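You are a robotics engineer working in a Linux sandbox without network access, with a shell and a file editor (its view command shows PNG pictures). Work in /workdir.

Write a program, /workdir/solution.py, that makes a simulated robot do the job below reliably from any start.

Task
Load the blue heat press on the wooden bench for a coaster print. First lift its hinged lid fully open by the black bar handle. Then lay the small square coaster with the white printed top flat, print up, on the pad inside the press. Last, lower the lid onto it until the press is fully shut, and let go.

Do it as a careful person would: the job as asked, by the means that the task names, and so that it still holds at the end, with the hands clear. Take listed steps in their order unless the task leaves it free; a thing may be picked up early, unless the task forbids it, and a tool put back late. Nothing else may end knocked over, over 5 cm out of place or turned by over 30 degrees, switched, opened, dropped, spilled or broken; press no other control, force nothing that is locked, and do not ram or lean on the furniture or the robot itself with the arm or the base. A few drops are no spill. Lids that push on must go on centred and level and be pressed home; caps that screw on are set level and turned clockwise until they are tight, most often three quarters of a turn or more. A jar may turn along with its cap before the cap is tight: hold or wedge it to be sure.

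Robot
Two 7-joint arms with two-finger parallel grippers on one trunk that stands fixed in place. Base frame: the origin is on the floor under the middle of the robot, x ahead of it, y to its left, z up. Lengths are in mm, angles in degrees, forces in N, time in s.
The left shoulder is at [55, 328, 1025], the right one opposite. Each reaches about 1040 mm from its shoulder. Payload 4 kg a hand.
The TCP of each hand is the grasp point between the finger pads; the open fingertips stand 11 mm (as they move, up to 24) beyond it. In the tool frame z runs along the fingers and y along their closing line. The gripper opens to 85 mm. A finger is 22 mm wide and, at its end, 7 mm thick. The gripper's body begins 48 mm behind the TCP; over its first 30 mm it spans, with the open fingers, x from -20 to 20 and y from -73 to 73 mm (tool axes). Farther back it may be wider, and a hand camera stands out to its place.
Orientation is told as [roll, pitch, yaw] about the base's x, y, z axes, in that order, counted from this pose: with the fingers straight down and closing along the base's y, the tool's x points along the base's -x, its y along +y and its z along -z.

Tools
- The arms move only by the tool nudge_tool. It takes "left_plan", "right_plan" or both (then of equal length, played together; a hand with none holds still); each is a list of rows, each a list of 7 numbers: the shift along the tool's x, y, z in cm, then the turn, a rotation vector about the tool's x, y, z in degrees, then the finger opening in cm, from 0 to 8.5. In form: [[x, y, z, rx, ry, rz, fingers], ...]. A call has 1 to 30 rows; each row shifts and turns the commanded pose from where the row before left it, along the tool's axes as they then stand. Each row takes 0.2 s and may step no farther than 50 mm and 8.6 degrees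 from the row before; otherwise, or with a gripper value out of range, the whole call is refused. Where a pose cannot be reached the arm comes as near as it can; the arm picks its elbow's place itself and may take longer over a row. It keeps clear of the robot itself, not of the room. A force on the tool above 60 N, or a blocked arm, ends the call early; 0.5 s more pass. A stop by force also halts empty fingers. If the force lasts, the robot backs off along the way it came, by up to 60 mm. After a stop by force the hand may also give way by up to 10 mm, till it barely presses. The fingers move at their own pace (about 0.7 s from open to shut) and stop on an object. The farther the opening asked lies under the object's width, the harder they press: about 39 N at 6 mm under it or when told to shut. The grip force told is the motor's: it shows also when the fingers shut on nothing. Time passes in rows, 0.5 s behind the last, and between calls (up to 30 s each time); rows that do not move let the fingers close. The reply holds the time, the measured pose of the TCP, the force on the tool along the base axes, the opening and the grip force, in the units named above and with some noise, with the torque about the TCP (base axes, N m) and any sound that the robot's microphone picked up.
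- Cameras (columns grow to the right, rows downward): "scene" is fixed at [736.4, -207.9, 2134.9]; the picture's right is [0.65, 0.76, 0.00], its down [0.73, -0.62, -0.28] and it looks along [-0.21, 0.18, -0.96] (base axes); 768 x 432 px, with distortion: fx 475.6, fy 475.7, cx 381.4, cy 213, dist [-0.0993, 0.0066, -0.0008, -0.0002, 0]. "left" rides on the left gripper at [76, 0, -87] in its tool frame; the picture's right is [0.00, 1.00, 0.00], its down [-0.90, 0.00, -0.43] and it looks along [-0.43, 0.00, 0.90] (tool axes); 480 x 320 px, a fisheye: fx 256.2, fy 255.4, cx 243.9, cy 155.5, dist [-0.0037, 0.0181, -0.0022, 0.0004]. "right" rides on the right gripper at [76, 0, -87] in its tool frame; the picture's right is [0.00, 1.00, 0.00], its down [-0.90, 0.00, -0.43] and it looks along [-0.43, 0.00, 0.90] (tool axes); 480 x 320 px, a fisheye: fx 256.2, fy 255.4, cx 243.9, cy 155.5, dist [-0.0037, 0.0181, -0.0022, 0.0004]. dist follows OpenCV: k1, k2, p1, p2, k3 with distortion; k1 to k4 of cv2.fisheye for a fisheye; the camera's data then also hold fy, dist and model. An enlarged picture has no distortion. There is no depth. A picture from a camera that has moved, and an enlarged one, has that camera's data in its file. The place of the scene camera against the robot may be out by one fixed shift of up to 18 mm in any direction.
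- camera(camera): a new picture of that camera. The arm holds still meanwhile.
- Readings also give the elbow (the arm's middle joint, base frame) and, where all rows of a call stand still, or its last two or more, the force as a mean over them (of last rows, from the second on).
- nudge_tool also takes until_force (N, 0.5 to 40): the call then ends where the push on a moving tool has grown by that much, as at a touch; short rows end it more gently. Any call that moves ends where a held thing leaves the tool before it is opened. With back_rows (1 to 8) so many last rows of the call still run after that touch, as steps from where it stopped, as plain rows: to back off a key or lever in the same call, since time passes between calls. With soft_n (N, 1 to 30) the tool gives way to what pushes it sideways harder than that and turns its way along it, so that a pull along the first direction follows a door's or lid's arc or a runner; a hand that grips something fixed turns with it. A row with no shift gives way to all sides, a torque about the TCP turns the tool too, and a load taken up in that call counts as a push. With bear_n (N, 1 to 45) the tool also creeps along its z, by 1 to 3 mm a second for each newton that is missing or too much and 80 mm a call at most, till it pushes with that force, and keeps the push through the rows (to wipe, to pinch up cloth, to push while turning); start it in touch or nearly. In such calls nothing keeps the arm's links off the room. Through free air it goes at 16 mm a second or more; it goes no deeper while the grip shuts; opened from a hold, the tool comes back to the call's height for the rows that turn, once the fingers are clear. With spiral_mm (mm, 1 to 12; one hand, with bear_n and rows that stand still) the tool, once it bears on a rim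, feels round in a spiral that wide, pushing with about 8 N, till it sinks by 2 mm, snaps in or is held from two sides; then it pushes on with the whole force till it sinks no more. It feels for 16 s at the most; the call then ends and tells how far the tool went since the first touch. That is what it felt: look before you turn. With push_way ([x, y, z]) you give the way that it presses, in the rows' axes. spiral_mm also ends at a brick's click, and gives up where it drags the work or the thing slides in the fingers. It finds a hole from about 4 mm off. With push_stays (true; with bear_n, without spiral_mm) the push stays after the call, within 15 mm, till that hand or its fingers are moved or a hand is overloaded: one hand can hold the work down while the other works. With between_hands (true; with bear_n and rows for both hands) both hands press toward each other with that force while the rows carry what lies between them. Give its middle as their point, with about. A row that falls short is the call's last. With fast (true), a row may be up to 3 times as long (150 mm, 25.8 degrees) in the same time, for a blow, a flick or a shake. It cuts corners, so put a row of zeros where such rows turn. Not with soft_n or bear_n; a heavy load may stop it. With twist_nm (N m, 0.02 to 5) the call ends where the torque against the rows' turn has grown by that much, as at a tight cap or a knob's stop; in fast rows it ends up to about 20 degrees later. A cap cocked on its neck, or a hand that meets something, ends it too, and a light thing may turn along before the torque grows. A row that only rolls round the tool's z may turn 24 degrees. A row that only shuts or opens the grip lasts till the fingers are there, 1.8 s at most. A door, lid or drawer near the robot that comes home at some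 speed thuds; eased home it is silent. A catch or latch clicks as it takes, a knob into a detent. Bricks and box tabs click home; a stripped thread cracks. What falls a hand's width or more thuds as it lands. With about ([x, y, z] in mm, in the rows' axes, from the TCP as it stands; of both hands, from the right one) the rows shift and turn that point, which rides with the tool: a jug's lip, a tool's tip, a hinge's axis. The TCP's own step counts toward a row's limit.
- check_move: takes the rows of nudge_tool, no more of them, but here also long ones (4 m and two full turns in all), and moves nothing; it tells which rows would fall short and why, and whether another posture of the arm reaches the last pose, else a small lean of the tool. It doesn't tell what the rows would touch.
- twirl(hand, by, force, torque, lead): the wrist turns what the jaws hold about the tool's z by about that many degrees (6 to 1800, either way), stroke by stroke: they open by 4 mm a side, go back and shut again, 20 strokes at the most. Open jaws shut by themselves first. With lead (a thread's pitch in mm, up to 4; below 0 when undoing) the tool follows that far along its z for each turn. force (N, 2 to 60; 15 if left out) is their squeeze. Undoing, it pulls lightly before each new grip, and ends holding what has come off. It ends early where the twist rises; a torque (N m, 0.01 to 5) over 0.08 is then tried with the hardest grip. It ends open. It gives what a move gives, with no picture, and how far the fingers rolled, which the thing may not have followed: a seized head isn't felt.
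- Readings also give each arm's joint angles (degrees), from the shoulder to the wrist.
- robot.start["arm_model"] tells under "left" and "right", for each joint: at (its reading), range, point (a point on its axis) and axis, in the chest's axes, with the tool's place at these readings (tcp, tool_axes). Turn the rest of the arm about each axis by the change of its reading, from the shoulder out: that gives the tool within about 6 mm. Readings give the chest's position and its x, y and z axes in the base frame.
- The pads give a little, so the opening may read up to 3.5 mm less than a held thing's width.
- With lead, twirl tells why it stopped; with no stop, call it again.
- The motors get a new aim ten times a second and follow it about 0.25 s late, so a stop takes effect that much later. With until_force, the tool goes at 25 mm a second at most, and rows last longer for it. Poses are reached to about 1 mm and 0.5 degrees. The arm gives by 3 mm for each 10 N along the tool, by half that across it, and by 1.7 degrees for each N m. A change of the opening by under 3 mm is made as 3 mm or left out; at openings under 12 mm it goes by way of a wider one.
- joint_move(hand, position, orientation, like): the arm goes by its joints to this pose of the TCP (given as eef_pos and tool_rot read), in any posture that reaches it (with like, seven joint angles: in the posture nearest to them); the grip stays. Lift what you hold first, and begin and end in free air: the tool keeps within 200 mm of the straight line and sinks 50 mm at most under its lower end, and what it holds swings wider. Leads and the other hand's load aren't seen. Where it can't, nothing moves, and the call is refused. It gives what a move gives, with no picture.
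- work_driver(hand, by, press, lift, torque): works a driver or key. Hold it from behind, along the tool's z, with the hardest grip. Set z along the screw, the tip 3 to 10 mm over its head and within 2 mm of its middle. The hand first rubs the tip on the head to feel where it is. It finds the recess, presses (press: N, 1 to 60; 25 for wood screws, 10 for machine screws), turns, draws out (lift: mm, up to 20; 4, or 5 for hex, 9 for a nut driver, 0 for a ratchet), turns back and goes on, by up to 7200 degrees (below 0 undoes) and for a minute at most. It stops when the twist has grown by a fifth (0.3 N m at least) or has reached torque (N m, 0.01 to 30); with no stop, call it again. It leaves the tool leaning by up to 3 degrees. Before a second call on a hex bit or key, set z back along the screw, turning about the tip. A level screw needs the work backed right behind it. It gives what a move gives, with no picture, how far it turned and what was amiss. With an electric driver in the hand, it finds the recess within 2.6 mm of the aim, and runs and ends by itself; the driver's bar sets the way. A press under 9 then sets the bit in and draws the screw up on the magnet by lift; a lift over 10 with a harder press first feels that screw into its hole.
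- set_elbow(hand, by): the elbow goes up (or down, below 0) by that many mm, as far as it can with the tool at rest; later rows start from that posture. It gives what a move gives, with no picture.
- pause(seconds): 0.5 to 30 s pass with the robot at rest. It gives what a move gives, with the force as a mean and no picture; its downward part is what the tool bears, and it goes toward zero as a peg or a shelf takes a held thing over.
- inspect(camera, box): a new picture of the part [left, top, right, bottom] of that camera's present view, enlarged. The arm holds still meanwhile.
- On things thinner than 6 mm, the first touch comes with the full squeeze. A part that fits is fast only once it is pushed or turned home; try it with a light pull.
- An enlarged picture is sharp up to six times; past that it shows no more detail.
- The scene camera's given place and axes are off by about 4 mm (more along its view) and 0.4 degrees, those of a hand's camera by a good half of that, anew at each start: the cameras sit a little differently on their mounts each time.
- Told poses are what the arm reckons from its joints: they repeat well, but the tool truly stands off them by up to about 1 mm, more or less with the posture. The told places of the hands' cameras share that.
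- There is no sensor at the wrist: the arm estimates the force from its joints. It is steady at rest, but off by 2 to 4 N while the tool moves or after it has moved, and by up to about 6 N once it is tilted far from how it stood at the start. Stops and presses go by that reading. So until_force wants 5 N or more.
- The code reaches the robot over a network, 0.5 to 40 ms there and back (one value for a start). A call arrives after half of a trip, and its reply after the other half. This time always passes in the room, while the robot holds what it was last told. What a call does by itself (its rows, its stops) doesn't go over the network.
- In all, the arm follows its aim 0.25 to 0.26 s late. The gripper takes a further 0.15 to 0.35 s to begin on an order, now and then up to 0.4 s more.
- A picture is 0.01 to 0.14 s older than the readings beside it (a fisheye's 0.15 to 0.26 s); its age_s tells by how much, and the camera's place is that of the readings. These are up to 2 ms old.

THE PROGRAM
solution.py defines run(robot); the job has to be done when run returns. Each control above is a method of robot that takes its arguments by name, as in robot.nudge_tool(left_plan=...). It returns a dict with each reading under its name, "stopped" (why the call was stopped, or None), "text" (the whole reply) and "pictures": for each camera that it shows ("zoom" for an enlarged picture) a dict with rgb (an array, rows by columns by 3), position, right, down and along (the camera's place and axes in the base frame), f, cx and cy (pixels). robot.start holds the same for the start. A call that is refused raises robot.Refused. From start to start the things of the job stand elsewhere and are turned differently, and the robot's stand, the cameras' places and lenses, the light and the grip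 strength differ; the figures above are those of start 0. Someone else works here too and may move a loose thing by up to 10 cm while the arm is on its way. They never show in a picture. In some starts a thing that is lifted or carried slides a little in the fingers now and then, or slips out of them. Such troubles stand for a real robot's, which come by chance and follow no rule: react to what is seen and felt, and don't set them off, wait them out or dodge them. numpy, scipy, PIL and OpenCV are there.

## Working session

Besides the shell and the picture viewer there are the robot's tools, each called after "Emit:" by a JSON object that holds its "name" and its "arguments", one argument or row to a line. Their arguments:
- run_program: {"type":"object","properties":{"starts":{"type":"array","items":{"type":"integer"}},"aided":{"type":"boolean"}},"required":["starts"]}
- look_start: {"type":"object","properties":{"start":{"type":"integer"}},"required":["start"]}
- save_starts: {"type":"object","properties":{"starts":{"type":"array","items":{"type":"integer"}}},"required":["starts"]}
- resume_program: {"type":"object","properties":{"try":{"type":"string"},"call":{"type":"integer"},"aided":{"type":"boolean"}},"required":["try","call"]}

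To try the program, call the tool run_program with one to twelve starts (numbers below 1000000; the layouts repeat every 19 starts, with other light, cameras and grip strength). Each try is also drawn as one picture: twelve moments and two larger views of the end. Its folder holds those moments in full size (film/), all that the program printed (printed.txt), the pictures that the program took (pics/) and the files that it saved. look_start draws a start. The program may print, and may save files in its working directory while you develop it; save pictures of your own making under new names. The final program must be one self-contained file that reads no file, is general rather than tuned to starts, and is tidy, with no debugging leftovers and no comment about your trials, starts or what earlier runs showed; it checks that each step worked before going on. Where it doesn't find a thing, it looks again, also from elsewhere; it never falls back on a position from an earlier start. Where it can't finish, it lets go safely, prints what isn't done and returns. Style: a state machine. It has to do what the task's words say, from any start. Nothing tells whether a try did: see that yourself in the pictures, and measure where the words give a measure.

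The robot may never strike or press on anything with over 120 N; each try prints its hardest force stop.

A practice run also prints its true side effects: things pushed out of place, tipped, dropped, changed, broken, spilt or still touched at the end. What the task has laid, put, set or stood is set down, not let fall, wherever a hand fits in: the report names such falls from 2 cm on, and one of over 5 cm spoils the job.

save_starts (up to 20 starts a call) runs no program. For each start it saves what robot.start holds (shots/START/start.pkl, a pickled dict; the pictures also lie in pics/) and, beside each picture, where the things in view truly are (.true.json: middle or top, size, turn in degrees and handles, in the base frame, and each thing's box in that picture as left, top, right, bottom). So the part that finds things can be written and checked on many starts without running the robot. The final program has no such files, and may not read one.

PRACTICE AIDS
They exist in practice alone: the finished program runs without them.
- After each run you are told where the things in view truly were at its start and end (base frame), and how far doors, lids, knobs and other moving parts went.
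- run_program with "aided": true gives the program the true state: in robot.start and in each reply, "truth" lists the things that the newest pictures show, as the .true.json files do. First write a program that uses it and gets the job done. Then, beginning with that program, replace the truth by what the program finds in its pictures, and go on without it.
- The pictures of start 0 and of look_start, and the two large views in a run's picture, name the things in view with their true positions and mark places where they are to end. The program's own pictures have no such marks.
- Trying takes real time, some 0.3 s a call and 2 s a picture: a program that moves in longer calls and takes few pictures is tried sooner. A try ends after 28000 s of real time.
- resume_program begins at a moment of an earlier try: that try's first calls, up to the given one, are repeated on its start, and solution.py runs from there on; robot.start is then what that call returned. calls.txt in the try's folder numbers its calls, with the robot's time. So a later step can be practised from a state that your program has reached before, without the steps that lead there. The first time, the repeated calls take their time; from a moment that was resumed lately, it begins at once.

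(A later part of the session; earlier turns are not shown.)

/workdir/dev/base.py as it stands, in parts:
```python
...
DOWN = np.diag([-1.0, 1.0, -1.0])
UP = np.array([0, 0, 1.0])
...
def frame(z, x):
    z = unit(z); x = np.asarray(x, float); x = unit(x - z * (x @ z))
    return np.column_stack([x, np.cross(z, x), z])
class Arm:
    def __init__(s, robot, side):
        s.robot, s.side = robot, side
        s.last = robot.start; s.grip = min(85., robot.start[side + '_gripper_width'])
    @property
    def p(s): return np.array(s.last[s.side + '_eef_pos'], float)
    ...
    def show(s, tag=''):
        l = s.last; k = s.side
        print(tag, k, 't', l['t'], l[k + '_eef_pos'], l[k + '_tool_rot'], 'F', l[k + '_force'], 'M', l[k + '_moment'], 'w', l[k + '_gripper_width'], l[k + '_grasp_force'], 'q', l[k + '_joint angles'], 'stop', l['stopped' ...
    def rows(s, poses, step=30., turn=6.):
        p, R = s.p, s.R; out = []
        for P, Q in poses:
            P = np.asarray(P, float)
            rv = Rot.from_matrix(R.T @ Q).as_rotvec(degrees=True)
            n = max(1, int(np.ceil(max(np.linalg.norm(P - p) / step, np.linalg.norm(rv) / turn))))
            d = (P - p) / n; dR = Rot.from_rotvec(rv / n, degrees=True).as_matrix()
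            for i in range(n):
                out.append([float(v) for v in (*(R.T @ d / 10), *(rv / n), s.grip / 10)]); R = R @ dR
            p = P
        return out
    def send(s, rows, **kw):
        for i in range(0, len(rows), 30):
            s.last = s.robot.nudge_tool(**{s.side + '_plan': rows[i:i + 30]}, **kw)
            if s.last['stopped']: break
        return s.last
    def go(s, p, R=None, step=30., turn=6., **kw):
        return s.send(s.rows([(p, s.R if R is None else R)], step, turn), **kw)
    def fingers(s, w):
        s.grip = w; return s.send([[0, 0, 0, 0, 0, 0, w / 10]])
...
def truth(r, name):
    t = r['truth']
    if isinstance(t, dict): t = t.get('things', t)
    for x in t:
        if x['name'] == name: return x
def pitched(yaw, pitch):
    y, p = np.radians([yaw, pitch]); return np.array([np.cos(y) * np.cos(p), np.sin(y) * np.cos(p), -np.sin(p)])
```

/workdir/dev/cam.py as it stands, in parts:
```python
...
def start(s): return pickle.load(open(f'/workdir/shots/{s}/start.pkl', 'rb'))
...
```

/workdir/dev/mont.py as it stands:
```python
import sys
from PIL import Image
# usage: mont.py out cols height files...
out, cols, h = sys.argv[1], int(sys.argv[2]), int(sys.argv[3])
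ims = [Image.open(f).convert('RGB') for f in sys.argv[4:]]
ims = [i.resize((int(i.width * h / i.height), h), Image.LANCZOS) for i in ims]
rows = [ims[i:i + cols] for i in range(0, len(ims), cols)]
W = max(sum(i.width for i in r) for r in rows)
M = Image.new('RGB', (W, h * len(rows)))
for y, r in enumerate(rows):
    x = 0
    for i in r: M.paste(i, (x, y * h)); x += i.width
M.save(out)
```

Emit:
{"name": "run_program", "arguments": {
  "starts": [4,11],
  "aided": true
}}

```text
start 4: the program ran to its end; ended at 37 s after 41 calls; force stops 0; side effects: none; picture: runs/003_start4/film.png
truly, at the start (base frame, mm): heat press lid middle [612.0, -250.0, 1024.0], turned to -0.0 degrees (shut 0.0, open 60.0); wood coaster middle [487.0, 34.0, 902.0], turned 81.0 degrees; steel tumbler middle [460.0, 400.0, 965.0], turned 0.0 degrees; heat press power switch middle [403.0, -130.0, 948.0], turned to -20.0 degrees (shut -20.0, open 20.0); heat press middle [650.0, -250.0, 975.0], turned -90.0 degrees; tumbler press power switch middle [663.0, 445.0, 959.0], turned to -20.0 degrees (shut -20.0, open 20.0); steel tumbler middle [460.0, 700.0, 965.0], turned 0.0 degrees; tumbler press middle [740.0, 532.0, 975.0], turned -90.0 degrees
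truly, at the end (base frame, mm): heat press lid middle [685.0, -250.0, 1211.0], turned to 57.0 degrees (shut 0.0, open 60.0); wood coaster middle [487.0, 34.0, 902.0], turned 81.0 degrees; heat press pad top [600.0, -250.0, 992.0], turned -90.0 degrees; steel tumbler middle [460.0, 400.0, 965.0], turned 0.0 degrees; heat press power switch middle [403.0, -130.0, 948.0], turned to -20.0 degrees (shut -20.0, open 20.0); heat press middle [650.0, -250.0, 975.0], turned -90.0 degrees; tumbler press power switch middle [663.0, 445.0, 959.0], turned to -20.0 degrees (shut -20.0, open 20.0); steel tumbler middle [460.0, 700.0, 965.0], turned 0.0 degrees; tumbler press middle [740.0, 532.0, 975.0], turned -90.0 degrees
truly, parts that move: heat press lid turns from 0 (shut) to 60 (open) degrees: -0 at the start, -0 to 58.2 on the way, 57 at the end; heat press power switch turns from -20 (shut) to 20 (open) degrees: -20 at the start, -20 to -20 on the way, -20 at the end; tumbler press power switch turns from -20 (shut) to 20 (open) degrees: -20 at the start, -20 to -20 on the way, -20 at the end
 19.5 [616.8, -249.7, 1305.6] [-59.7, -0.1, 89.8] F [-8.1, -6.5, -7.4] M [0.02, -0.29, -0.34] w 23.6 17.1 q [-78.7, -7.9, -80.7, 87.2, -3.8, 34.5, -94.7] stop None
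   lid 40.1 [ 616.6 -250.  1305.5] []
45 right t 20.7 [640.0, -249.6, 1322.9] [-60.1, 0.0, 89.9] F [-6.3, -4.2, -8.3] M [-0.05, -0.17, -0.66] w 23.6 16.9 q [-100.3, -8.8, -99.6, 81.4, -8.0, 37.0, -90.9] stop None
   lid 45.2 [ 639.7 -250.  1322.2] []
50 right t 21.9 [664.7, -249.2, 1338.0] [-60.1, 0.0, 89.9] F [-7.3, -5.8, -5.6] M [0.0, -0.32, -0.51] w 23.6 17.4 q [-114.0, -12.8, -107.2, 75.0, -17.6, 40.9, -84.1] stop None
   lid 50.3 [ 664.1 -250.  1336.9] []
55 right t 23.0 [684.6, -249.2, 1348.3] [-57.2, 0.0, 90.4] F [-10.5, -5.1, -8.3] M [0.07, -0.43, -0.24] w 23.6 17.5 q [-126.4, -17.2, -112.7, 65.3, -25.6, 50.6, -79.9] stop None
   lid 54.3 [ 689.7 -250.  1349.4] []
60 right t 24.9 [703.4, -248.9, 1356.6] [-52.9, -0.2, 90.7] F [-0.6, -2.4, -2.0] M [0.07, -0.54, -0.34] w 23.6 3.9 q [-138.5, -22.7, -116.3, 52.3, -32.4, 63.4, -79.1] stop stopped in row 3 (right hand): the held thing left the tool; the commanded pose is now the measured one
   lid 58.0 [ 716.3 -250.  1359.6] []
65 right t 25.9 [704.7, -248.9, 1357.0] [-53.2, -0.4, 90.3] F [-4.4, 1.1, -1.3] M [0.16, -0.34, -0.7] w 23.6 18.8 q [-137.8, -22.8, -115.5, 52.7, -32.6, 62.9, -79.4] stop stopped in row 1 (right hand): the held thing left the tool; the commanded pose is now the measured one
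   lid 58.2 [ 743.7 -250.  1367.5] []
back right t 27.5 [704.3, -249.0, 1357.7] [-51.8, -0.2, 90.3] F [-1.3, -1.5, -2.5] M [-0.01, -0.99, -0.29] w 23.6 4.9 q [-139.8, -24.0, -115.3, 49.7, -34.0, 66.3, -79.4] stop stopped in row 2 (right hand): the held thing left the tool; the commanded pose is now the measured one
open right t 28.7 [708.1, -248.7, 1360.1] [-54.6, 0.1, 90.3] F [3.0, -1.4, 0.4] M [-0.08, -0.27, -0.08] w 60.0 0.0 q [-136.5, -22.9, -114.2, 53.7, -32.9, 60.9, -78.7] stop None
clear right t 30.0 [629.4, -248.4, 1403.7] [-60.2, 0.0, 90.0] F [0.3, -1.9, -0.8] M [-0.1, -0.19, -0.15] w 60.4 0.0 q [-106.0, -10.4, -100.1, 65.2, -12.6, 52.4, -88.2] stop None
{'name': 'heat press lid', 'centre': [685.0, -250.0, 1211.0], 'handles': [[701.0, -250.0, 1354.0]], 'moves': 'turns', 'axis': [0.0, 1.0, 0.0], 'pivot': [820.0, -250.0, 1050.0], 'now': 57.1, 'shut_open': [0.0, 60.0]}
look right t 36.5 [418.8, -250.0, 1170.5] [-45.4, 0.0, 90.0] F [-0.4, -1.5, -1.3] M [-0.04, -0.33, -0.11] w 60.4 0.0 q [-39.6, -30.6, -32.1, 115.8, -26.5, 46.5, -74.8] stop None

start 11: the program ran to its end; ended at 37 s after 41 calls; force stops 0; side effects: none; picture: runs/003_start11/film.png
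truly, at the start (base frame, mm): heat press lid middle [712.0, -150.0, 1024.0], turned to -0.0 degrees (shut 0.0, open 60.0); wood coaster middle [574.0, 382.0, 902.0], turned 105.0 degrees; steel tumbler middle [560.0, 500.0, 965.0], turned 0.0 degrees; heat press power switch middle [503.0, -30.0, 948.0], turned to -20.0 degrees (shut -20.0, open 20.0)
truly, at the end (base frame, mm): heat press lid middle [734.0, -150.0, 1147.0], turned to 34.6 degrees (shut 0.0, open 60.0); wood coaster middle [574.0, 382.0, 902.0], turned 105.0 degrees; heat press pad top [700.0, -150.0, 992.0], turned -90.0 degrees; heat press power switch middle [503.0, -30.0, 948.0], turned to -20.0 degrees (shut -20.0, open 20.0); steel tumbler middle [560.0, 500.0, 965.0], turned 0.0 degrees; heat press middle [750.0, -150.0, 975.0], turned -90.0 degrees
truly, parts that move: heat press lid turns from 0 (shut) to 60 (open) degrees: -0 at the start, -0 to 56 on the way, 34.6 at the end; heat press power switch turns from -20 (shut) to 20 (open) degrees: -20 at the start, -20 to -20 on the way, -20 at the end
] []
40 right t 19.4 [716.6, -149.6, 1306.4] [-60.1, -0.1, 90.2] F [-7.3, 0.3, -7.0] M [0.01, 0.36, -0.37] w 23.6 17.5 q [-119.7, -25.5, -113.3, 67.0, -23.0, 41.2, -90.9] stop None
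   lid 40.4 [ 716.6 -150.  1305.5] []
45 right t 20.6 [739.6, -149.4, 1322.5] [-60.1, 0.2, 89.5] F [-7.9, 0.6, -6.5] M [0.03, 0.08, -0.21] w 23.6 17.6 q [-126.4, -28.0, -117.0, 59.0, -23.7, 45.7, -92.0] stop None
   lid 45.3 [ 739.7 -150.  1322.2] []
50 right t 21.8 [764.1, -149.5, 1337.6] [-60.1, 0.0, 90.3] F [-7.4, 0.0, -7.0] M [0.12, 0.23, -0.3] w 23.6 17.5 q [-133.7, -30.7, -119.9, 50.3, -27.6, 50.5, -90.7] stop None
   lid 50.4 [ 764.1 -150.  1336.9] []
55 right t 23.7 [785.3, -149.6, 1348.7] [-57.0, 0.1, 90.5] F [-7.0, 1.2, -6.6] M [0.03, 0.42, 0.02] w 23.6 5.4 q [-143.9, -35.5, -122.7, 34.4, -31.7, 62.7, -92.4] stop None
   lid 54.6 [ 789.7 -150.  1349.4] []
60 right t 24.6 [786.5, -149.7, 1349.2] [-56.8, 0.0, 90.4] F [-1.6, 2.1, -0.5] M [-0.15, 0.99, 0.06] w 23.6 4.0 q [-144.5, -35.9, -122.5, 33.1, -32.4, 63.8, -92.6] stop stopped in row 1 (right hand): the held thing left the tool; the commanded pose is now the measured one
   lid 54.8 [ 816.3 -150.  1359.6] []
65 right t 25.7 [800.8, -160.3, 1345.4] [-50.2, -10.3, 86.9] F [-17.0, 27.6, 25.6] M [-1.76, 2.94, -0.78] w 27.6 28.7 q [-164.5, -43.7, -131.0, 3.9, -41.4, 83.0, -107.8] stop stopped in row 2 (right hand): the held thing left the tool; the commanded pose is now the measured one
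   lid 54.1 [ 843.7 -150.  1367.5] []
back right t 27.7 [799.6, -167.0, 1336.4] [-51.1, -0.3, 88.0] F [-1.1, 2.8, -2.1] M [-0.34, 0.79, 0.0] w 24.4 5.3 q [-157.3, -42.3, -124.6, 12.2, -37.3, 79.5, -99.2] stop stopped in row 3 (right hand): the held thing left the tool; the commanded pose is now the measured one
open right t 29.0 [802.6, -166.5, 1339.2] [-52.1, -0.6, 88.0] F [0.0, 0.1, -1.6] M [-0.02, 0.14, 0.15] w 60.0 0.0 q [-156.4, -41.9, -124.4, 14.0, -37.1, 77.5, -98.8] stop None
clear right t 30.4 [723.8, -166.5, 1383.9] [-60.3, -0.1, 90.1] F [-2.1, 0.3, -1.8] M [0.0, -0.1, 0.26] w 60.0 0.1 q [-129.7, -26.7, -113.6, 48.9, -28.1, 56.6, -89.5] stop None
{'name': 'heat press lid', 'centre': [776.0, -150.0, 1203.0], 'handles': [[784.0, -150.0, 1347.0]], 'moves': 'turns', 'axis': [0.0, 1.0, 0.0], 'pivot': [920.0, -150.0, 1050.0], 'now': 53.8, 'shut_open': [0.0, 60.0]}
look right t 36.7 [519.8, -149.8, 1170.7] [-44.8, 0.0, 90.0] F [-1.2, 1.0, -2.0] M [-0.04, -0.09, 0.1] w 60.0 0.0 q [-65.4, -16.9, -79.0, 99.7, -4.4, 40.4, -107.6] stop None
```

```bash
cd /workdir; head -24 runs/003_start4/printed.txt | cut -c1-220; ls runs/003_start4/pics | grep -E 'right|zoom' | grep png;  P=runs/003_start4/pics; python3 dev/mont.py /tmp/a.png 2 420 $(ls $P/*right.png | tail -3) $P/*zoom.png $(ls $P/*scene.png | tail -4|head -1) $(ls runs/003_start11/pics/*scene.png | tail -1)
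```

```text
pre right t 5.3 [422.1, -248.8, 1159.8] [-59.9, -0.1, 90.1] F [-0.2, -1.1, -1.0] M [-0.1, -0.41, -0.08] w 60.4 0.1 q [-24.8, -33.2, -28.3, 131.1, -24.8, 19.6, -79.4] stop None
at right t 7.2 [500.2, -250.3, 1115.6] [-59.8, -0.2, 90.0] F [0.0, -0.3, -1.9] M [-0.19, -0.63, -0.35] w 60.4 0.1 q [-39.4, -16.4, -47.5, 131.5, -24.3, 0.7, -79.7] stop None
shut right t 8.9 [499.5, -250.7, 1114.8] [-59.8, -0.3, 89.9] F [-1.9, -0.9, -1.2] M [-0.18, -0.74, -0.37] w 23.6 28.1 q [-39.5, -16.5, -47.6, 131.6, -24.4, 0.7, -79.8] stop None
light right t 10.1 [499.4, -250.7, 1114.9] [-60.2, -0.2, 89.8] F [-0.8, -0.4, -1.2] M [-0.08, -0.66, -0.34] w 23.6 17.6 q [-39.4, -16.5, -47.7, 131.9, -24.5, 0.0, -79.8] stop None
5 right t 11.2 [504.5, -250.6, 1137.9] [-59.1, -0.1, 89.9] F [-4.2, 0.8, -8.8] M [-0.13, 0.01, -0.5] w 23.6 17.1 q [-39.7, -18.2, -45.2, 127.0, -24.2, 7.7, -79.1] stop None
   lid 4.1 [ 506.9 -250.  1142.6] []
10 right t 12.4 [514.6, -250.6, 1171.0] [-59.7, 0.0, 89.8] F [-9.9, -3.2, -8.2] M [0.08, -0.19, -0.41] w 23.6 17.8 q [-41.2, -19.3, -44.2, 121.6, -23.6, 13.5, -79.2] stop None
   lid 10.2 [ 516.1 -250.  1169.6] []
15 right t 13.7 [527.9, -250.6, 1197.5] [-60.6, 0.0, 89.9] F [-9.3, -4.2, -7.5] M [0.18, -0.37, -0.35] w 23.6 17.0 q [-43.2, -18.9, -44.6, 117.0, -22.9, 16.8, -79.5] stop None
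   lid 15.4 [ 527.7 -250.  1195.6] []
20 right t 14.8 [541.0, -250.5, 1220.3] [-59.7, 0.0, 89.7] F [-9.3, -3.3, -5.4] M [0.12, 0.27, -0.58] w 23.6 17.2 q [-47.6, -18.1, -47.3, 111.1, -21.0, 22.2, -81.1] stop None
   lid 20.0 [ 541.5 -250.  1220.5] []
25 right t 16.0 [557.8, -250.3, 1244.2] [-60.0, 0.0, 89.8] F [-10.0, -4.2, -6.8] M [-0.01, -0.17, -0.72] w 23.6 17.0 q [-51.6, -16.4, -50.6, 105.6, -18.9, 25.3, -82.7] stop None
   lid 25.1 [ 557.5 -250.  1244.1] []
30 right t 17.2 [575.4, -250.2, 1266.3] [-60.0, 0.0, 89.9] F [-9.3, -4.8, -8.3] M [-0.1, -0.23, -0.53] w 23.6 17.5 q [-57.0, -14.4, -55.7, 99.8, -16.0, 28.5, -85.2] stop None
   lid 30.1 [ 575.4 -250.  1266.3] []
35 right t 18.4 [595.5, -249.9, 1287.2] [-60.3, 0.1, 90.4] F [-8.5, -6.0, -6.2] M [0.04, -0.08, -0.43] w 23.6 17.4 q [-62.6, -11.0, -62.9, 94.1, -10.1, 30.7, -89.4] stop None
   lid 35.2 [ 595.2 -250.  1286.8] []
40 right t 19.5 [616.8, -249.7, 1305.6] [-59.7, -0.1, 89.8] F [-8.1, -6.5, -7.4] M [0.02, -0.29, -0.34] w 23.6 17.1 q [-78.7, -7.9, -80.7, 87.2, -3.8, 34.5, -94.7] stop None
   lid 40.1 [ 616.6 -250.  1305.5] []
45 right t 20.7 [640.0, -249.6, 1322.9] [-60.1, 0.0, 89.9] F [-6.3, -4.2, -8.3] M [-0.05, -0.17, -0.66] w 23.6 16.9 q [-100.3, -8.8, -99.6, 81.4, -8.0, 37.0, -90.9] stop None
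   lid 45.2 [ 639.7 -250.  1322.2] []
50 right t 21.9 [664.7, -249.2, 1338.0] [-60.1, 0.0, 89.9] F [-7.3, -5.8, -5.6] M [0.0, -0.32, -0.51] w 23.6 17.4 q [-114.0, -12.8, -107.2, 75.0, -17.6, 40.9, -84.1] stop None
   lid 50.3 [ 664.1 -250.  1336.9] []
000_right.png
004_right.png
006_right.png
043_right.png
044_zoom.png
```

View /tmp/a.png

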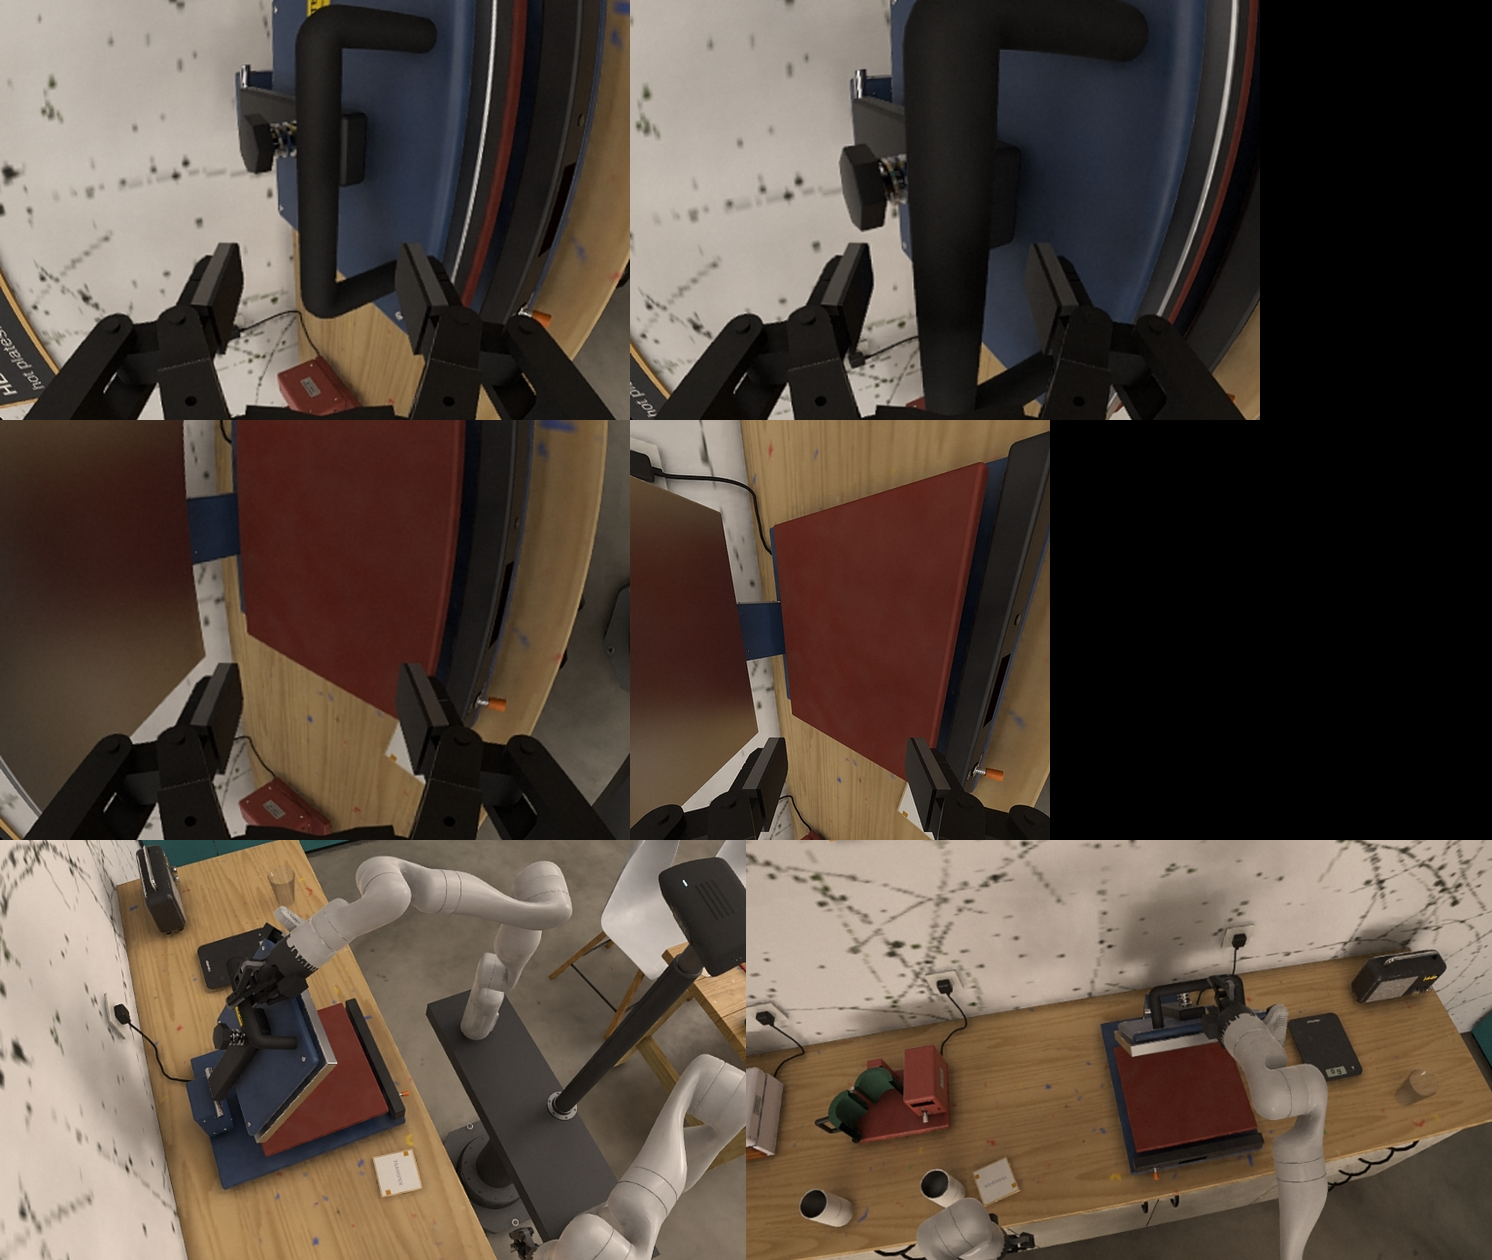

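```bash
cd /workdir/dev; cat > e3.py <<'EOF'
def run(robot):
    L, Rr = Arm(robot, 'left'), Arm(robot, 'right')
    lid = truth(robot.start, 'heat press lid'); h = np.array(lid['handles'][0]); pv = np.array(lid['pivot'])
    h[1] -= 40
    Rr.go([Rr.p[0], Rr.p[1], 1200]); 
    z = pitched(0, 32); n = np.cross(z, [0, 1, 0]); 
    def rolled(r): return frame(z, np.array([0, 1, 0]) * np.cos(np.radians(r)) + n * np.sin(np.radians(r)))
    R = rolled(50)
    Rr.grip = 85
    Rr.send(Rr.rows([([380, -330, 1220], rolled(180)), (h - 100 * z, rolled(100)), (h - 90 * z, R)], 40, 8)); Rr.show('pre')
    robot.camera(camera='right')
    Rr.go(h, R, step=15); Rr.show('at')
    robot.camera(camera='right')
    for w in (70, 66, 63, 60):
        Rr.fingers(w); Rr.show(w)
        if Rr.last['right_grasp_force'] > 10: break
    def at(a): return pv + Rot.from_euler('y', a, degrees=True).apply(h - pv)
    prev = 0
    for a in (5, 15, 25, 35, 45, 50, 54, 57, 59, 60, 61, 62):
        Rr.send(Rr.rows([(at(b), R) for b in np.linspace(prev, a, 2 + (a - prev) // 2)[1:]])); Rr.show(a); prev = a
        r = robot.camera(camera='right'); print('   lid', truth(r, 'heat press lid')['now'], at(a).round(1))
        if np.linalg.norm(Rr.f) > 35: break
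    robot.camera(camera='scene')
    Rr.go(at(60), R); Rr.show('back')
    Rr.fingers(76); Rr.show('open')
    Rr.go(Rr.p - 90 * z, R); Rr.show('clear')
    robot.pause(seconds=3)
    r = robot.camera(camera='right'); print(truth(r, 'heat press lid')['now'])
    Rr.go(at(60), R, step=15); Rr.show('in')
    Rr.fingers(w); Rr.show('grip')
    prev = 60
    for a in (55, 40, 20, 8, 3, 1, 0, -1):
        Rr.send(Rr.rows([(at(b), R) for b in np.linspace(prev, a, 2 + (prev - a) // 2)[1:]])); Rr.show(a); prev = a
        r = robot.camera(camera='right'); print('   lid', truth(r, 'heat press lid')['now'], at(a).round(1), Rr.last['text'].split('\n')[-1][:80])
    Rr.go(at(0), R); Rr.fingers(80); Rr.go(Rr.p - 90 * z, R); Rr.show('clear')
EOF
cat base.py e3.py > ../solution.py
```

```text
(no output)
```

Emit:
{"name": "run_program", "arguments": {
  "starts": [11],
  "aided": true
}}

```text
start 11: the program ran to its end; ended at 59 s after 61 calls; force stops 0; side effects: none; picture: runs/004_start11/film.png
truly, at the start (base frame, mm): heat press lid middle [712.0, -150.0, 1024.0], turned to -0.0 degrees (shut 0.0, open 60.0); wood coaster middle [574.0, 382.0, 902.0], turned 105.0 degrees; steel tumbler middle [560.0, 500.0, 965.0], turned 0.0 degrees; heat press power switch middle [503.0, -30.0, 948.0], turned to -20.0 degrees (shut -20.0, open 20.0)
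truly, at the end (base frame, mm): heat press lid middle [712.0, -150.0, 1024.0], turned to -0.0 degrees (shut 0.0, open 60.0); wood coaster middle [574.0, 382.0, 902.0], turned 105.0 degrees; heat press power switch middle [503.0, -30.0, 948.0], turned to -20.0 degrees (shut -20.0, open 20.0); steel tumbler middle [560.0, 500.0, 965.0], turned 0.0 degrees; heat press middle [750.0, -150.0, 975.0], turned -90.0 degrees
truly, parts that move: heat press lid turns from 0 (shut) to 60 (open) degrees: -0 at the start, -0 to 60 on the way, -0 at the end; heat press power switch turns from -20 (shut) to 20 (open) degrees: -20 at the start, -20 to -20 on the way, -20 at the end
] M [-0.27, 0.15, 0.44] w 61.6 4.6 q [-157.4, -36.0, -143.4, 26.2, -20.0, 64.3, 36.1] stop stopped in row 2 (right hand): the held thing left the tool; the commanded pose is now the measured one
   lid 58.9 [ 789.7 -190.  1349.4] stopped in row 2 (right hand): the held thing left the tool; the commanded pose 
40 right t 46.4 [776.6, -190.3, 1339.1] [47.9, 38.5, -120.2] F [-0.1, 0.2, -0.5] M [-0.47, 0.24, 0.57] w 58.0 9.5 q [-146.5, -27.8, -138.8, 47.1, -15.5, 51.9, 39.0] stop stopped in row 3 (right hand): the held thing left the tool; the commanded pose is now the measured one
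   lid 52.0 [ 716.6 -190.  1305.5] stopped in row 3 (right hand): the held thing left the tool; the commanded pose 
20 right t 49.6 [641.8, -189.0, 1220.4] [47.3, 39.3, -121.3] F [-0.6, -3.9, -0.7] M [-1.16, -0.06, 0.7] w 60.0 13.8 q [-107.4, -11.7, -117.5, 94.1, 10.7, 24.0, 17.2] stop None
   lid 20.2 [ 641.5 -190.  1220.5] chest axes: [[1.0, 0.0, 0.0], [0.0, 1.0, 0.0001], [0.0, -0.0001, 1.0]]
8 right t 52.1 [611.8, -187.2, 1158.3] [45.6, 40.7, -122.0] F [1.8, -3.6, -0.5] M [-1.26, -0.13, 0.63] w 62.0 17.1 q [-98.7, -11.7, -110.6, 107.1, 17.8, 13.1, 6.8] stop None
   lid 8.1 [ 612.2 -190.  1158.9] chest axes: [[1.0, 0.0, -0.0001], [0.0, 1.0, 0.0001], [0.0001, -0.0001, 1.0]]
3 right t 53.3 [603.4, -187.1, 1130.8] [46.1, 40.2, -122.4] F [-2.0, 0.2, -0.6] M [-1.7, 0.18, 0.59] w 62.0 16.5 q [-96.0, -15.0, -107.1, 111.4, 17.6, 8.4, 4.5] stop None
   lid 3.1 [ 603.8 -190.  1131.7] chest axes: [[1.0, 0.0, 0.0], [0.0, 1.0, 0.0], [0.0, 0.0, 1.0]]
1 right t 54.3 [601.1, -187.2, 1121.0] [46.1, 40.4, -122.1] F [-2.6, 3.4, -0.6] M [-1.46, -0.05, 0.45] w 61.6 15.9 q [-96.8, -15.3, -107.6, 113.2, 17.3, 6.0, 4.6] stop None
   lid 1.3 [ 601.2 -190.  1120.6] chest axes: [[1.0, 0.0, -0.0001], [0.0, 1.0, -0.0001], [0.0001, 0.0001, 1.0]]
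0 right t 55.2 [599.9, -187.4, 1115.4] [46.0, 40.5, -121.9] F [-2.9, 6.3, -1.5] M [-1.51, -0.07, 0.54] w 62.0 15.7 q [-97.5, -15.6, -108.2, 114.2, 17.0, 4.6, 4.7] stop None
   lid 0.3 [ 600. -190. 1115.] heard: click
-1 right t 56.0 [600.0, -187.4, 1113.5] [46.1, 40.9, -121.5] F [-2.0, 9.4, 1.3] M [-1.54, -0.17, 0.49] w 62.0 16.4 q [-97.8, -15.5, -108.4, 114.8, 16.9, 3.5, 4.9] stop None
   lid -0.0 [ 598.9 -190.  1109.4] chest axes: [[1.0, 0.0, 0.0001], [0.0, 1.0, -0.0003], [-0.0001, 0.0003, 1.0]]
clear right t 59.3 [522.6, -197.3, 1158.9] [45.4, 40.4, -122.3] F [-2.8, 0.3, -3.2] M [0.01, -0.27, 0.1] w 80.4 0.2 q [-43.9, -15.3, -59.3, 117.8, 17.5, 15.6, 4.3] stop None
```

```bash
cd /workdir; cat runs/004_start11/printed.txt | cut -c1-200 | head -42
```

```text
pre right t 8.4 [523.6, -190.2, 1162.9] [45.5, 40.4, -122.5] F [-1.6, 0.2, -1.2] M [-0.07, -0.01, 0.24] w 85.2 0.0 q [-38.9, -12.9, -58.7, 116.5, 31.8, 18.8, -10.2] stop None
at right t 10.5 [599.6, -189.3, 1115.6] [46.2, 40.6, -121.8] F [-1.1, -0.3, -1.1] M [-0.05, 0.12, 0.25] w 85.2 0.0 q [-98.7, -14.4, -110.3, 114.5, 35.0, 4.9, -12.7] stop None
70 right t 11.6 [599.4, -189.4, 1115.5] [46.1, 40.6, -121.8] F [-1.2, -0.3, -1.0] M [-0.07, 0.12, 0.25] w 70.4 0.1 q [-98.7, -14.4, -110.2, 114.5, 35.0, 4.9, -12.6] stop None
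66 right t 12.8 [599.2, -189.5, 1115.4] [46.1, 40.6, -121.8] F [-0.8, 0.7, -1.7] M [-0.19, 0.1, 0.14] w 66.4 0.6 q [-98.6, -14.3, -110.2, 114.5, 35.1, 4.9, -12.6] stop None
63 right t 14.0 [599.3, -189.3, 1114.5] [46.1, 40.5, -121.7] F [-2.4, 1.1, -2.9] M [-0.16, 0.2, 0.22] w 63.6 1.2 q [-98.8, -14.4, -110.4, 114.6, 35.1, 4.8, -12.5] stop None
60 right t 15.9 [598.4, -188.0, 1114.6] [48.1, 37.9, -118.7] F [-1.5, 0.6, -3.5] M [-0.91, -0.05, 0.8] w 56.4 16.1 q [-98.4, -14.4, -110.3, 114.6, 36.7, 5.1, -10.8] stop stopped in row 1 (right hand):
5 right t 17.6 [603.7, -189.2, 1138.9] [45.9, 40.3, -121.6] F [-7.4, 1.5, -9.4] M [-1.17, 0.19, 1.42] w 61.2 15.0 q [-101.1, -10.8, -114.7, 110.8, 34.6, 10.6, -9.3] stop None
   lid 4.4 [ 606.9 -190.  1142.6]
15 right t 19.4 [624.5, -189.1, 1194.9] [44.7, 40.1, -121.9] F [-9.5, 5.0, -9.2] M [-1.05, 0.32, 1.11] w 61.6 15.6 q [-114.0, -7.5, -128.2, 99.7, 21.8, 21.5, 7.2] stop None
   lid 14.9 [ 627.7 -190.  1195.6]
25 right t 21.7 [658.8, -190.8, 1245.6] [46.1, 40.8, -122.3] F [-8.9, 5.0, -6.9] M [-1.02, 0.26, 1.19] w 62.4 17.4 q [-122.1, -10.3, -132.8, 88.3, 11.8, 28.2, 17.0] stop None
   lid 25.6 [ 657.5 -190.  1244.1]
35 right t 23.5 [695.2, -191.3, 1286.4] [45.6, 40.5, -122.1] F [-9.0, 6.5, -9.7] M [-1.03, -0.01, 1.19] w 62.0 15.9 q [-134.3, -14.3, -140.5, 75.1, 1.3, 36.6, 27.7] stop None
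   lid 35.2 [ 695.2 -190.  1286.8]
45 right t 25.3 [739.8, -191.9, 1322.6] [45.6, 40.4, -122.3] F [-8.1, 5.0, -7.7] M [-0.81, 0.27, 1.59] w 62.0 16.3 q [-143.3, -21.0, -143.2, 59.3, -7.1, 45.7, 33.6] stop None
   lid 45.4 [ 739.7 -190.  1322.2]
50 right t 26.5 [764.9, -192.0, 1338.0] [45.7, 40.4, -122.3] F [-8.1, 6.0, -5.8] M [-0.98, 0.24, 1.36] w 62.0 16.7 q [-149.2, -24.8, -146.8, 50.0, -9.0, 50.7, 34.3] stop None
   lid 50.6 [ 764.1 -190.  1336.9]
54 right t 27.7 [784.7, -192.3, 1348.3] [46.3, 40.9, -122.0] F [-7.4, 6.0, -6.8] M [-1.15, 0.15, 1.56] w 62.4 17.7 q [-150.8, -28.4, -143.9, 43.3, -14.2, 53.7, 36.1] stop None
   lid 54.5 [ 784.5 -190.  1347.1]
57 right t 28.7 [800.2, -192.5, 1354.5] [45.8, 40.6, -122.2] F [-5.5, 3.8, -5.9] M [-1.04, 0.28, 1.49] w 62.0 17.0 q [-154.5, -31.9, -144.7, 35.1, -16.5, 58.6, 36.2] stop None
   lid 57.4 [ 800.2 -190.  1353.8]
59 right t 29.7 [810.8, -192.5, 1358.4] [45.9, 40.6, -122.2] F [-6.0, 2.4, -5.8] M [-1.1, 0.3, 1.34] w 62.0 17.0 q [-156.8, -34.3, -145.1, 29.6, -17.6, 61.4, 35.7] stop None
   lid 59.4 [ 810.9 -190.  1357.8]
60 right t 30.5 [814.1, -192.6, 1359.6] [45.6, 40.1, -123.0] F [-16.1, 0.3, -9.3] M [-1.17, 0.02, 1.49] w 62.4 17.2 q [-157.8, -36.0, -144.8, 25.5, -17.8, 64.1, 34.6] stop None
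   lid 60.0 [ 816.3 -190.  1359.6]
61 right t 31.2 [814.1, -192.6, 1359.6] [45.1, 39.7, -123.5] F [-23.5, -0.9, -7.4] M [-1.25, 0.02, 1.03] w 62.4 17.2 q [-158.6, -36.9, -144.7, 23.2, -18.3, 66.1, 34.3] stop None
   lid 60.0 [ 821.7 -190.  1361.4]
62 right t 32.2 [818.8, -191.9, 1356.3] [43.6, 39.3, -123.9] F [-27.7, -2.4, -7.2] M [-1.32, -0.15, 1.35] w 62.4 17.8 q [-161.3, -39.3, -145.6, 17.2, -20.0, 70.2, 34.0] stop None
   lid 60.0 [ 827.2 -190.  1363.1]
back right t 33.1 [820.1, -191.9, 1355.7] [45.0, 40.6, -122.8] F [-12.7, -3.2, -1.8] M [-0.43, 3.47, 0.82] w 62.4 18.9 q [-158.9, -36.9, -144.9, 24.4, -19.6, 64.3, 35.1] stop None
open right t 34.2 [830.7, -193.6, 1354.8] [46.6, 42.2, -122.6] F [-14.1, -6.3, -14.1] M [-0.53, -0.24, 1.02] w 78.0 5.1 q [-158.2, -37.0, -144.3, 26.6, -19.3, 60.5, 34.2] stop None
clear right t 35.6 [756.1, -189.9, 1421.2] [48.6, 43.0, -121.0] F [-1.7, 0.3, 0.0] M [0.0, 0.19, 0.17] w 76.4 0.3 q [-151.7, -27.4, -142.7, 31.8, -14.3, 63.3, 33.7] stop None
59.9
in right t 40.9 [816.9, -189.2, 1354.2] [44.5, 40.0, -123.2] F [-1.2, 1.1, 3.9] M [0.17, 0.46, 0.09] w 76.4 0.0 q [-158.3, -36.9, -144.1, 24.2, -19.6, 65.3, 35.0] stop None
grip right t 44.0 [816.2, -187.4, 1352.5] [45.8, 38.2, -121.1] F [0.7, 0.8, 0.6] M [-0.96, 0.06, 0.87] w 58.4 22.7 q [-157.9, -36.8, -144.1, 24.7, -19.4, 65.1, 37.2] stop stopped in row 1 (right hand)
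55 right t 44.9 [813.2, -189.3, 1353.9] [44.8, 39.7, -122.6] F [-4.7, 0.5, 0.5] M [-0.27, 0.15, 0.44] w 61.6 4.6 q [-157.4, -36.0, -143.4, 26.2, -20.0, 64.3, 36.1] stop stopped in row 2 (right hand): 
   lid 58.9 [ 789.7 -190.  1349.4] stopped in row 2 (right hand): the held thing left the tool; the commanded pose 
40 right t 46.4 [776.6, -190.3, 1339.1] [47.9, 38.5, -120.2] F [-0.1, 0.2, -0.5] M [-0.47, 0.24, 0.57] w 58.0 9.5 q [-146.5, -27.8, -138.8, 47.1, -15.5, 51.9, 39.0] stop stopped in row 3 (right hand):
   lid 52.0 [ 716.6 -190.  1305.5] stopped in row 3 (right hand): the held thing left the tool; the commanded pose 
20 right t 49.6 [641.8, -189.0, 1220.4] [47.3, 39.3, -121.3] F [-0.6, -3.9, -0.7] M [-1.16, -0.06, 0.7] w 60.0 13.8 q [-107.4, -11.7, -117.5, 94.1, 10.7, 24.0, 17.2] stop None
   lid 20.2 [ 641.5 -190.  1220.5] chest axes: [[1.0, 0.0, 0.0], [0.0, 1.0, 0.0001], [0.0, -0.0001, 1.0]]
```

```bash
cd /workdir; grep -E '^(60|grip) right' runs/004_start11/printed.txt | cut -c180-; cd dev; python3 - <<'EOF'
s=open('base.py').read()
s=s.replace("s.last = robot.start; s.grip = min(85., robot.start[side + '_gripper_width'])","s.last = robot.start; s.grip = min(85., robot.start[side + '_gripper_width']); s.cp, s.cR = s.p, s.R")
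s=s.replace("p, R = s.p, s.R; out = []","p, R = s.cp, s.cR; out = []")
s=s.replace("""            if s.last['stopped']: break
""","""            for r in rows[i:i + 30]:
                s.cp = s.cp + s.cR @ np.array(r[:3]) * 10; s.cR = s.cR @ Rot.from_rotvec(r[3:6], degrees=True).as_matrix()
            if s.last['stopped']:
                s.cp, s.cR = s.p, s.R; break
""")
s=s.replace("[(p, s.R if R is None else R)]","[(p, s.cR if R is None else R)]")
s=s.replace("""**kw)
        return s.last
def truth""","""**kw)
        s.cp, s.cR = np.array(p, float), R
        return s.last
def truth""")
s=s.replace("print(tag, k, 't'","print(tag, k, 'err', (s.p - s.cp).round(1), 't'")
open('base.py','w').write(s)
EOF
cat > e4.py <<'EOF'
def run(robot):
    L, Rr = Arm(robot, 'left'), Arm(robot, 'right')
    lid = truth(robot.start, 'heat press lid'); h = np.array(lid['handles'][0]); pv = np.array(lid['pivot'])
    edge = pv[0] - 470; py = pv[1]
    h[1] -= 40
    Rr.go([Rr.p[0], Rr.p[1], 1200]); 
    z = pitched(0, 32); n = np.cross(z, [0, 1, 0]); 
    def rolled(r): return frame(z, np.array([0, 1, 0]) * np.cos(np.radians(r)) + n * np.sin(np.radians(r)))
    R = rolled(50)
    Rr.send(Rr.rows([([380, -330, 1220], rolled(180)), (h - 100 * z, rolled(100)), (h - 90 * z, R)], 40, 8)); Rr.show('pre')
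    Rr.go(h, R, step=15); Rr.fingers(64)
    def at(a): return pv + Rot.from_euler('y', a, degrees=True).apply(h - pv)
    Rr.send(Rr.rows([(at(b), R) for b in np.linspace(0, 60.5, 30)[1:]])); Rr.show('lifted')
    Rr.fingers(76); Rr.go(Rr.cp - 90 * z, R); Rr.show('clear')
    Rr.go([pv[0] - 400, py - 100, 1400]); Rr.show('back')
    Rr.go([pv[0] - 400, py - 50, 1200], frame(pitched(20, 55), [1, 0, 0])); Rr.show('watch')
    r = robot.camera(camera='right'); print(r['truth'])
    def coaster(cam='left'):
        c = truth(robot.camera(camera=cam), 'wood coaster'); print('   coaster', c and {k: c[k] for k in ('centre', 'yaw', 'tilt')}); return c
    c = coaster('scene'); P = np.array(c['centre'])
    L.grip = 40
    L.go([P[0], P[1], 1100], DOWN); L.show('over'); coaster()
    L.go([P[0], P[1], 945], DOWN); L.show('low'); coaster()
    L.go([P[0], P[1], 915], DOWN, step=2, until_force=6); L.show('touch')
    robot.pause(seconds=0.5); L.send([[0, 0, 0, 0, 0, 0, 4]] * 2); L.show('still')
    zc = L.cp[2] - 1
    turn = ((-58 + 15 - c['yaw']) + 45) % 90 - 45
    R1 = Rot.from_euler('z', turn, degrees=True).as_matrix() @ DOWN
    L.go([edge + 100, 280, zc], R1, step=8, turn=3); L.show('drag'); coaster()
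    L.go([edge + 15, 280, zc], R1, step=8, turn=3); L.show('drag'); coaster()
    L.go(L.cp + [0, 0, 10], step=5); L.go(L.cp + [0, 0, 120], DOWN); L.show('up'); c = coaster(); P = np.array(c['centre'])
    zt = pitched(-58, 0); G = frame(zt, np.cross(zt, UP)); print(G)
    g = np.array([P[0], P[1], 902.5]) - (28 + 22) * zt + 20 * G[:, 0]; print(g)
    L.grip = 30
    L.send(L.rows([(g - 70 * zt + [0, 0, 170], G)], 30, 8)); L.show('turned')
    L.go(g - 70 * zt, G); L.show('pre'); coaster()
    L.go(g, G, step=10, until_force=8); L.show('in'); coaster()
    L.fingers(0); L.show('shut'); coaster()
    L.go(L.cp + [0, 0, 20], step=10); L.show('lift'); coaster('scene')
EOF
cat base.py e4.py > ../solution.py
```

```text
n row 1 (right hand): the held thing left the tool; the commanded pose is now the measured one

in row 1 (right hand): the held thing left the tool; the commanded pose is now the measured one
```

Emit:
{"name": "run_program", "arguments": {
  "starts": [4],
  "aided": true
}}

```text
start 4: the program ran to its end; ended at 57 s after 35 calls; force stops 0; side effects: none; picture: runs/005_start4/film.png
truly, at the start (base frame, mm): heat press lid middle [612.0, -250.0, 1024.0], turned to -0.0 degrees (shut 0.0, open 60.0); wood coaster middle [487.0, 34.0, 902.0], turned 81.0 degrees; steel tumbler middle [460.0, 400.0, 965.0], turned 0.0 degrees; heat press power switch middle [403.0, -130.0, 948.0], turned to -20.0 degrees (shut -20.0, open 20.0); heat press middle [650.0, -250.0, 975.0], turned -90.0 degrees; tumbler press power switch middle [663.0, 445.0, 959.0], turned to -20.0 degrees (shut -20.0, open 20.0); steel tumbler middle [460.0, 700.0, 965.0], turned 0.0 degrees; tumbler press middle [740.0, 532.0, 975.0], turned -90.0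 degrees
truly, at the end (base frame, mm): heat press lid middle [693.0, -250.0, 1217.0], turned to 59.6 degrees (shut 0.0, open 60.0); wood coaster middle [484.0, 43.0, 902.0], turned 79.0 degrees; heat press pad top [600.0, -250.0, 992.0], turned -90.0 degrees; heat press power switch middle [403.0, -130.0, 948.0], turned to -20.0 degrees (shut -20.0, open 20.0); steel tumbler middle [460.0, 400.0, 965.0], turned 0.0 degrees; heat press middle [650.0, -250.0, 975.0], turned -90.0 degrees; tumbler press power switch middle [663.0, 445.0, 959.0], turned to -20.0 degrees (shut -20.0, open 20.0)
truly, parts that move: heat press lid turns from 0 (shut) to 60 (open) degrees: -0 at the start, -0 to 60 on the way, 59.6 at the end; heat press power switch turns from -20 (shut) to 20 (open) degrees: -20 at the start, -20 to -20 on the way, -20 at the end; tumbler press power switch turns from -20 (shut) to 20 (open) degrees: -20 at the start, -20 to -20 on the way, -20 at the end; tumbler press clamp turns from 0 (shut) to 100 (open) degrees: 100 at the start, 100 to 100 on the way, 100 at the end; resin cabinet top drawer slides from 0 (shut) to 380 (open) mm: 0 at the start, 0 to 0 on the way, 0 at the end
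 asked; the commanded pose now lies on the row's line, as far along as the tool got
still left err [0.1 0.  0. ] t 34.9 [487.3, 34.2, 927.3] [-0.1, 0.0, -0.1] F [-0.5, -0.9, 0.9] M [-0.12, -0.13, -0.23] w 40.4 0.0 q [-110.5, -65.5, -84.6, 80.0, -66.6, 99.0, -166.4] stop None
drag left err [-1.2 -0.1  0.6] t 42.4 [448.8, 279.9, 926.9] [-0.1, -0.3, -33.8] F [1.4, -0.2, 1.4] M [0.04, 0.1, -0.12] w 40.4 0.1 q [-124.7, -52.1, -86.3, 105.7, -52.8, 83.4, -96.8] stop None
   coaster {'centre': [484.0, 43.0, 902.0], 'yaw': 79.0, 'tilt': 0}
drag left err [-0.   0.3  1.2] t 45.1 [365.0, 280.3, 927.5] [0.0, -0.3, -33.7] F [1.4, -0.2, 1.0] M [-0.04, 0.37, -0.07] w 40.4 0.0 q [-113.8, -48.4, -77.3, 119.6, -48.2, 79.3, -92.1] stop None
   coaster {'centre': [484.0, 43.0, 902.0], 'yaw': 79.0, 'tilt': 0}
up left err [-0.8  0.5  1.1] t 47.8 [364.2, 280.5, 1057.4] [0.1, -0.1, 0.2] F [1.2, 1.2, 0.8] M [-0.16, 0.13, -0.18] w 40.4 0.0 q [-113.4, -48.2, -59.5, 102.7, -41.3, 102.8, -126.5] stop None
   coaster {'centre': [484.0, 43.0, 902.0], 'yaw': 79.0, 'tilt': 0}
[[-0.8480481  -0.          0.52991926]
 [-0.52991926  0.         -0.8480481 ]
 [ 0.         -1.         -0.        ]]
[440.54307487  74.80401952 902.5       ]
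turned left err [-4.1 18.9 -0.6] t 50.6 [399.3, 153.1, 1071.9] [-78.9, -2.8, 28.5] F [-1.0, 3.1, -3.4] M [-0.44, -0.11, -0.27] w 29.6 0.1 q [-154.4, -34.0, -102.6, 144.8, -80.3, 117.2, -103.8] stop None
pre left err [ -3.1  21.1 160.9] t 51.3 [400.3, 155.3, 1063.4] [-78.8, -2.8, 28.5] F [-1.2, 1.9, -3.0] M [-0.68, 0.04, -0.21] w 29.6 0.1 q [-157.2, -35.4, -105.1, 145.2, -79.9, 117.4, -101.2] stop None
   coaster {'centre': [484.0, 43.0, 902.0], 'yaw': 79.0, 'tilt': 0}
in left err [ -7.5  20.2 147.4] t 54.7 [433.0, 95.0, 1049.9] [-78.8, -2.8, 28.0] F [-0.7, 1.7, -2.2] M [-0.43, 0.02, -0.21] w 29.6 0.0 q [-148.7, -33.0, -119.4, 143.4, -99.3, 105.0, -108.6] stop None
   coaster {'centre': [484.0, 43.0, 902.0], 'yaw': 79.0, 'tilt': 0}
shut left err [ -7.5  19.9 147.4] t 56.0 [433.0, 94.7, 1049.9] [-78.8, -2.8, 28.0] F [-0.8, 1.7, -2.3] M [-0.45, 0.05, -0.29] w 0.0 22.8 q [-148.6, -33.0, -119.4, 143.4, -99.4, 104.9, -108.6] stop None
   coaster {'centre': [484.0, 43.0, 902.0], 'yaw': 79.0, 'tilt': 0}
lift left err [ -6.1  17.  147.3] t 57.0 [434.4, 91.8, 1069.8] [-78.9, -2.8, 28.4] F [-1.2, 1.7, -3.4] M [-0.69, -0.19, -0.18] w 0.0 22.5 q [-144.6, -28.5, -116.9, 142.2, -99.8, 101.0, -113.5] stop None
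   coaster {'centre': [484.0, 43.0, 902.0], 'yaw': 79.0, 'tilt': 0}
```

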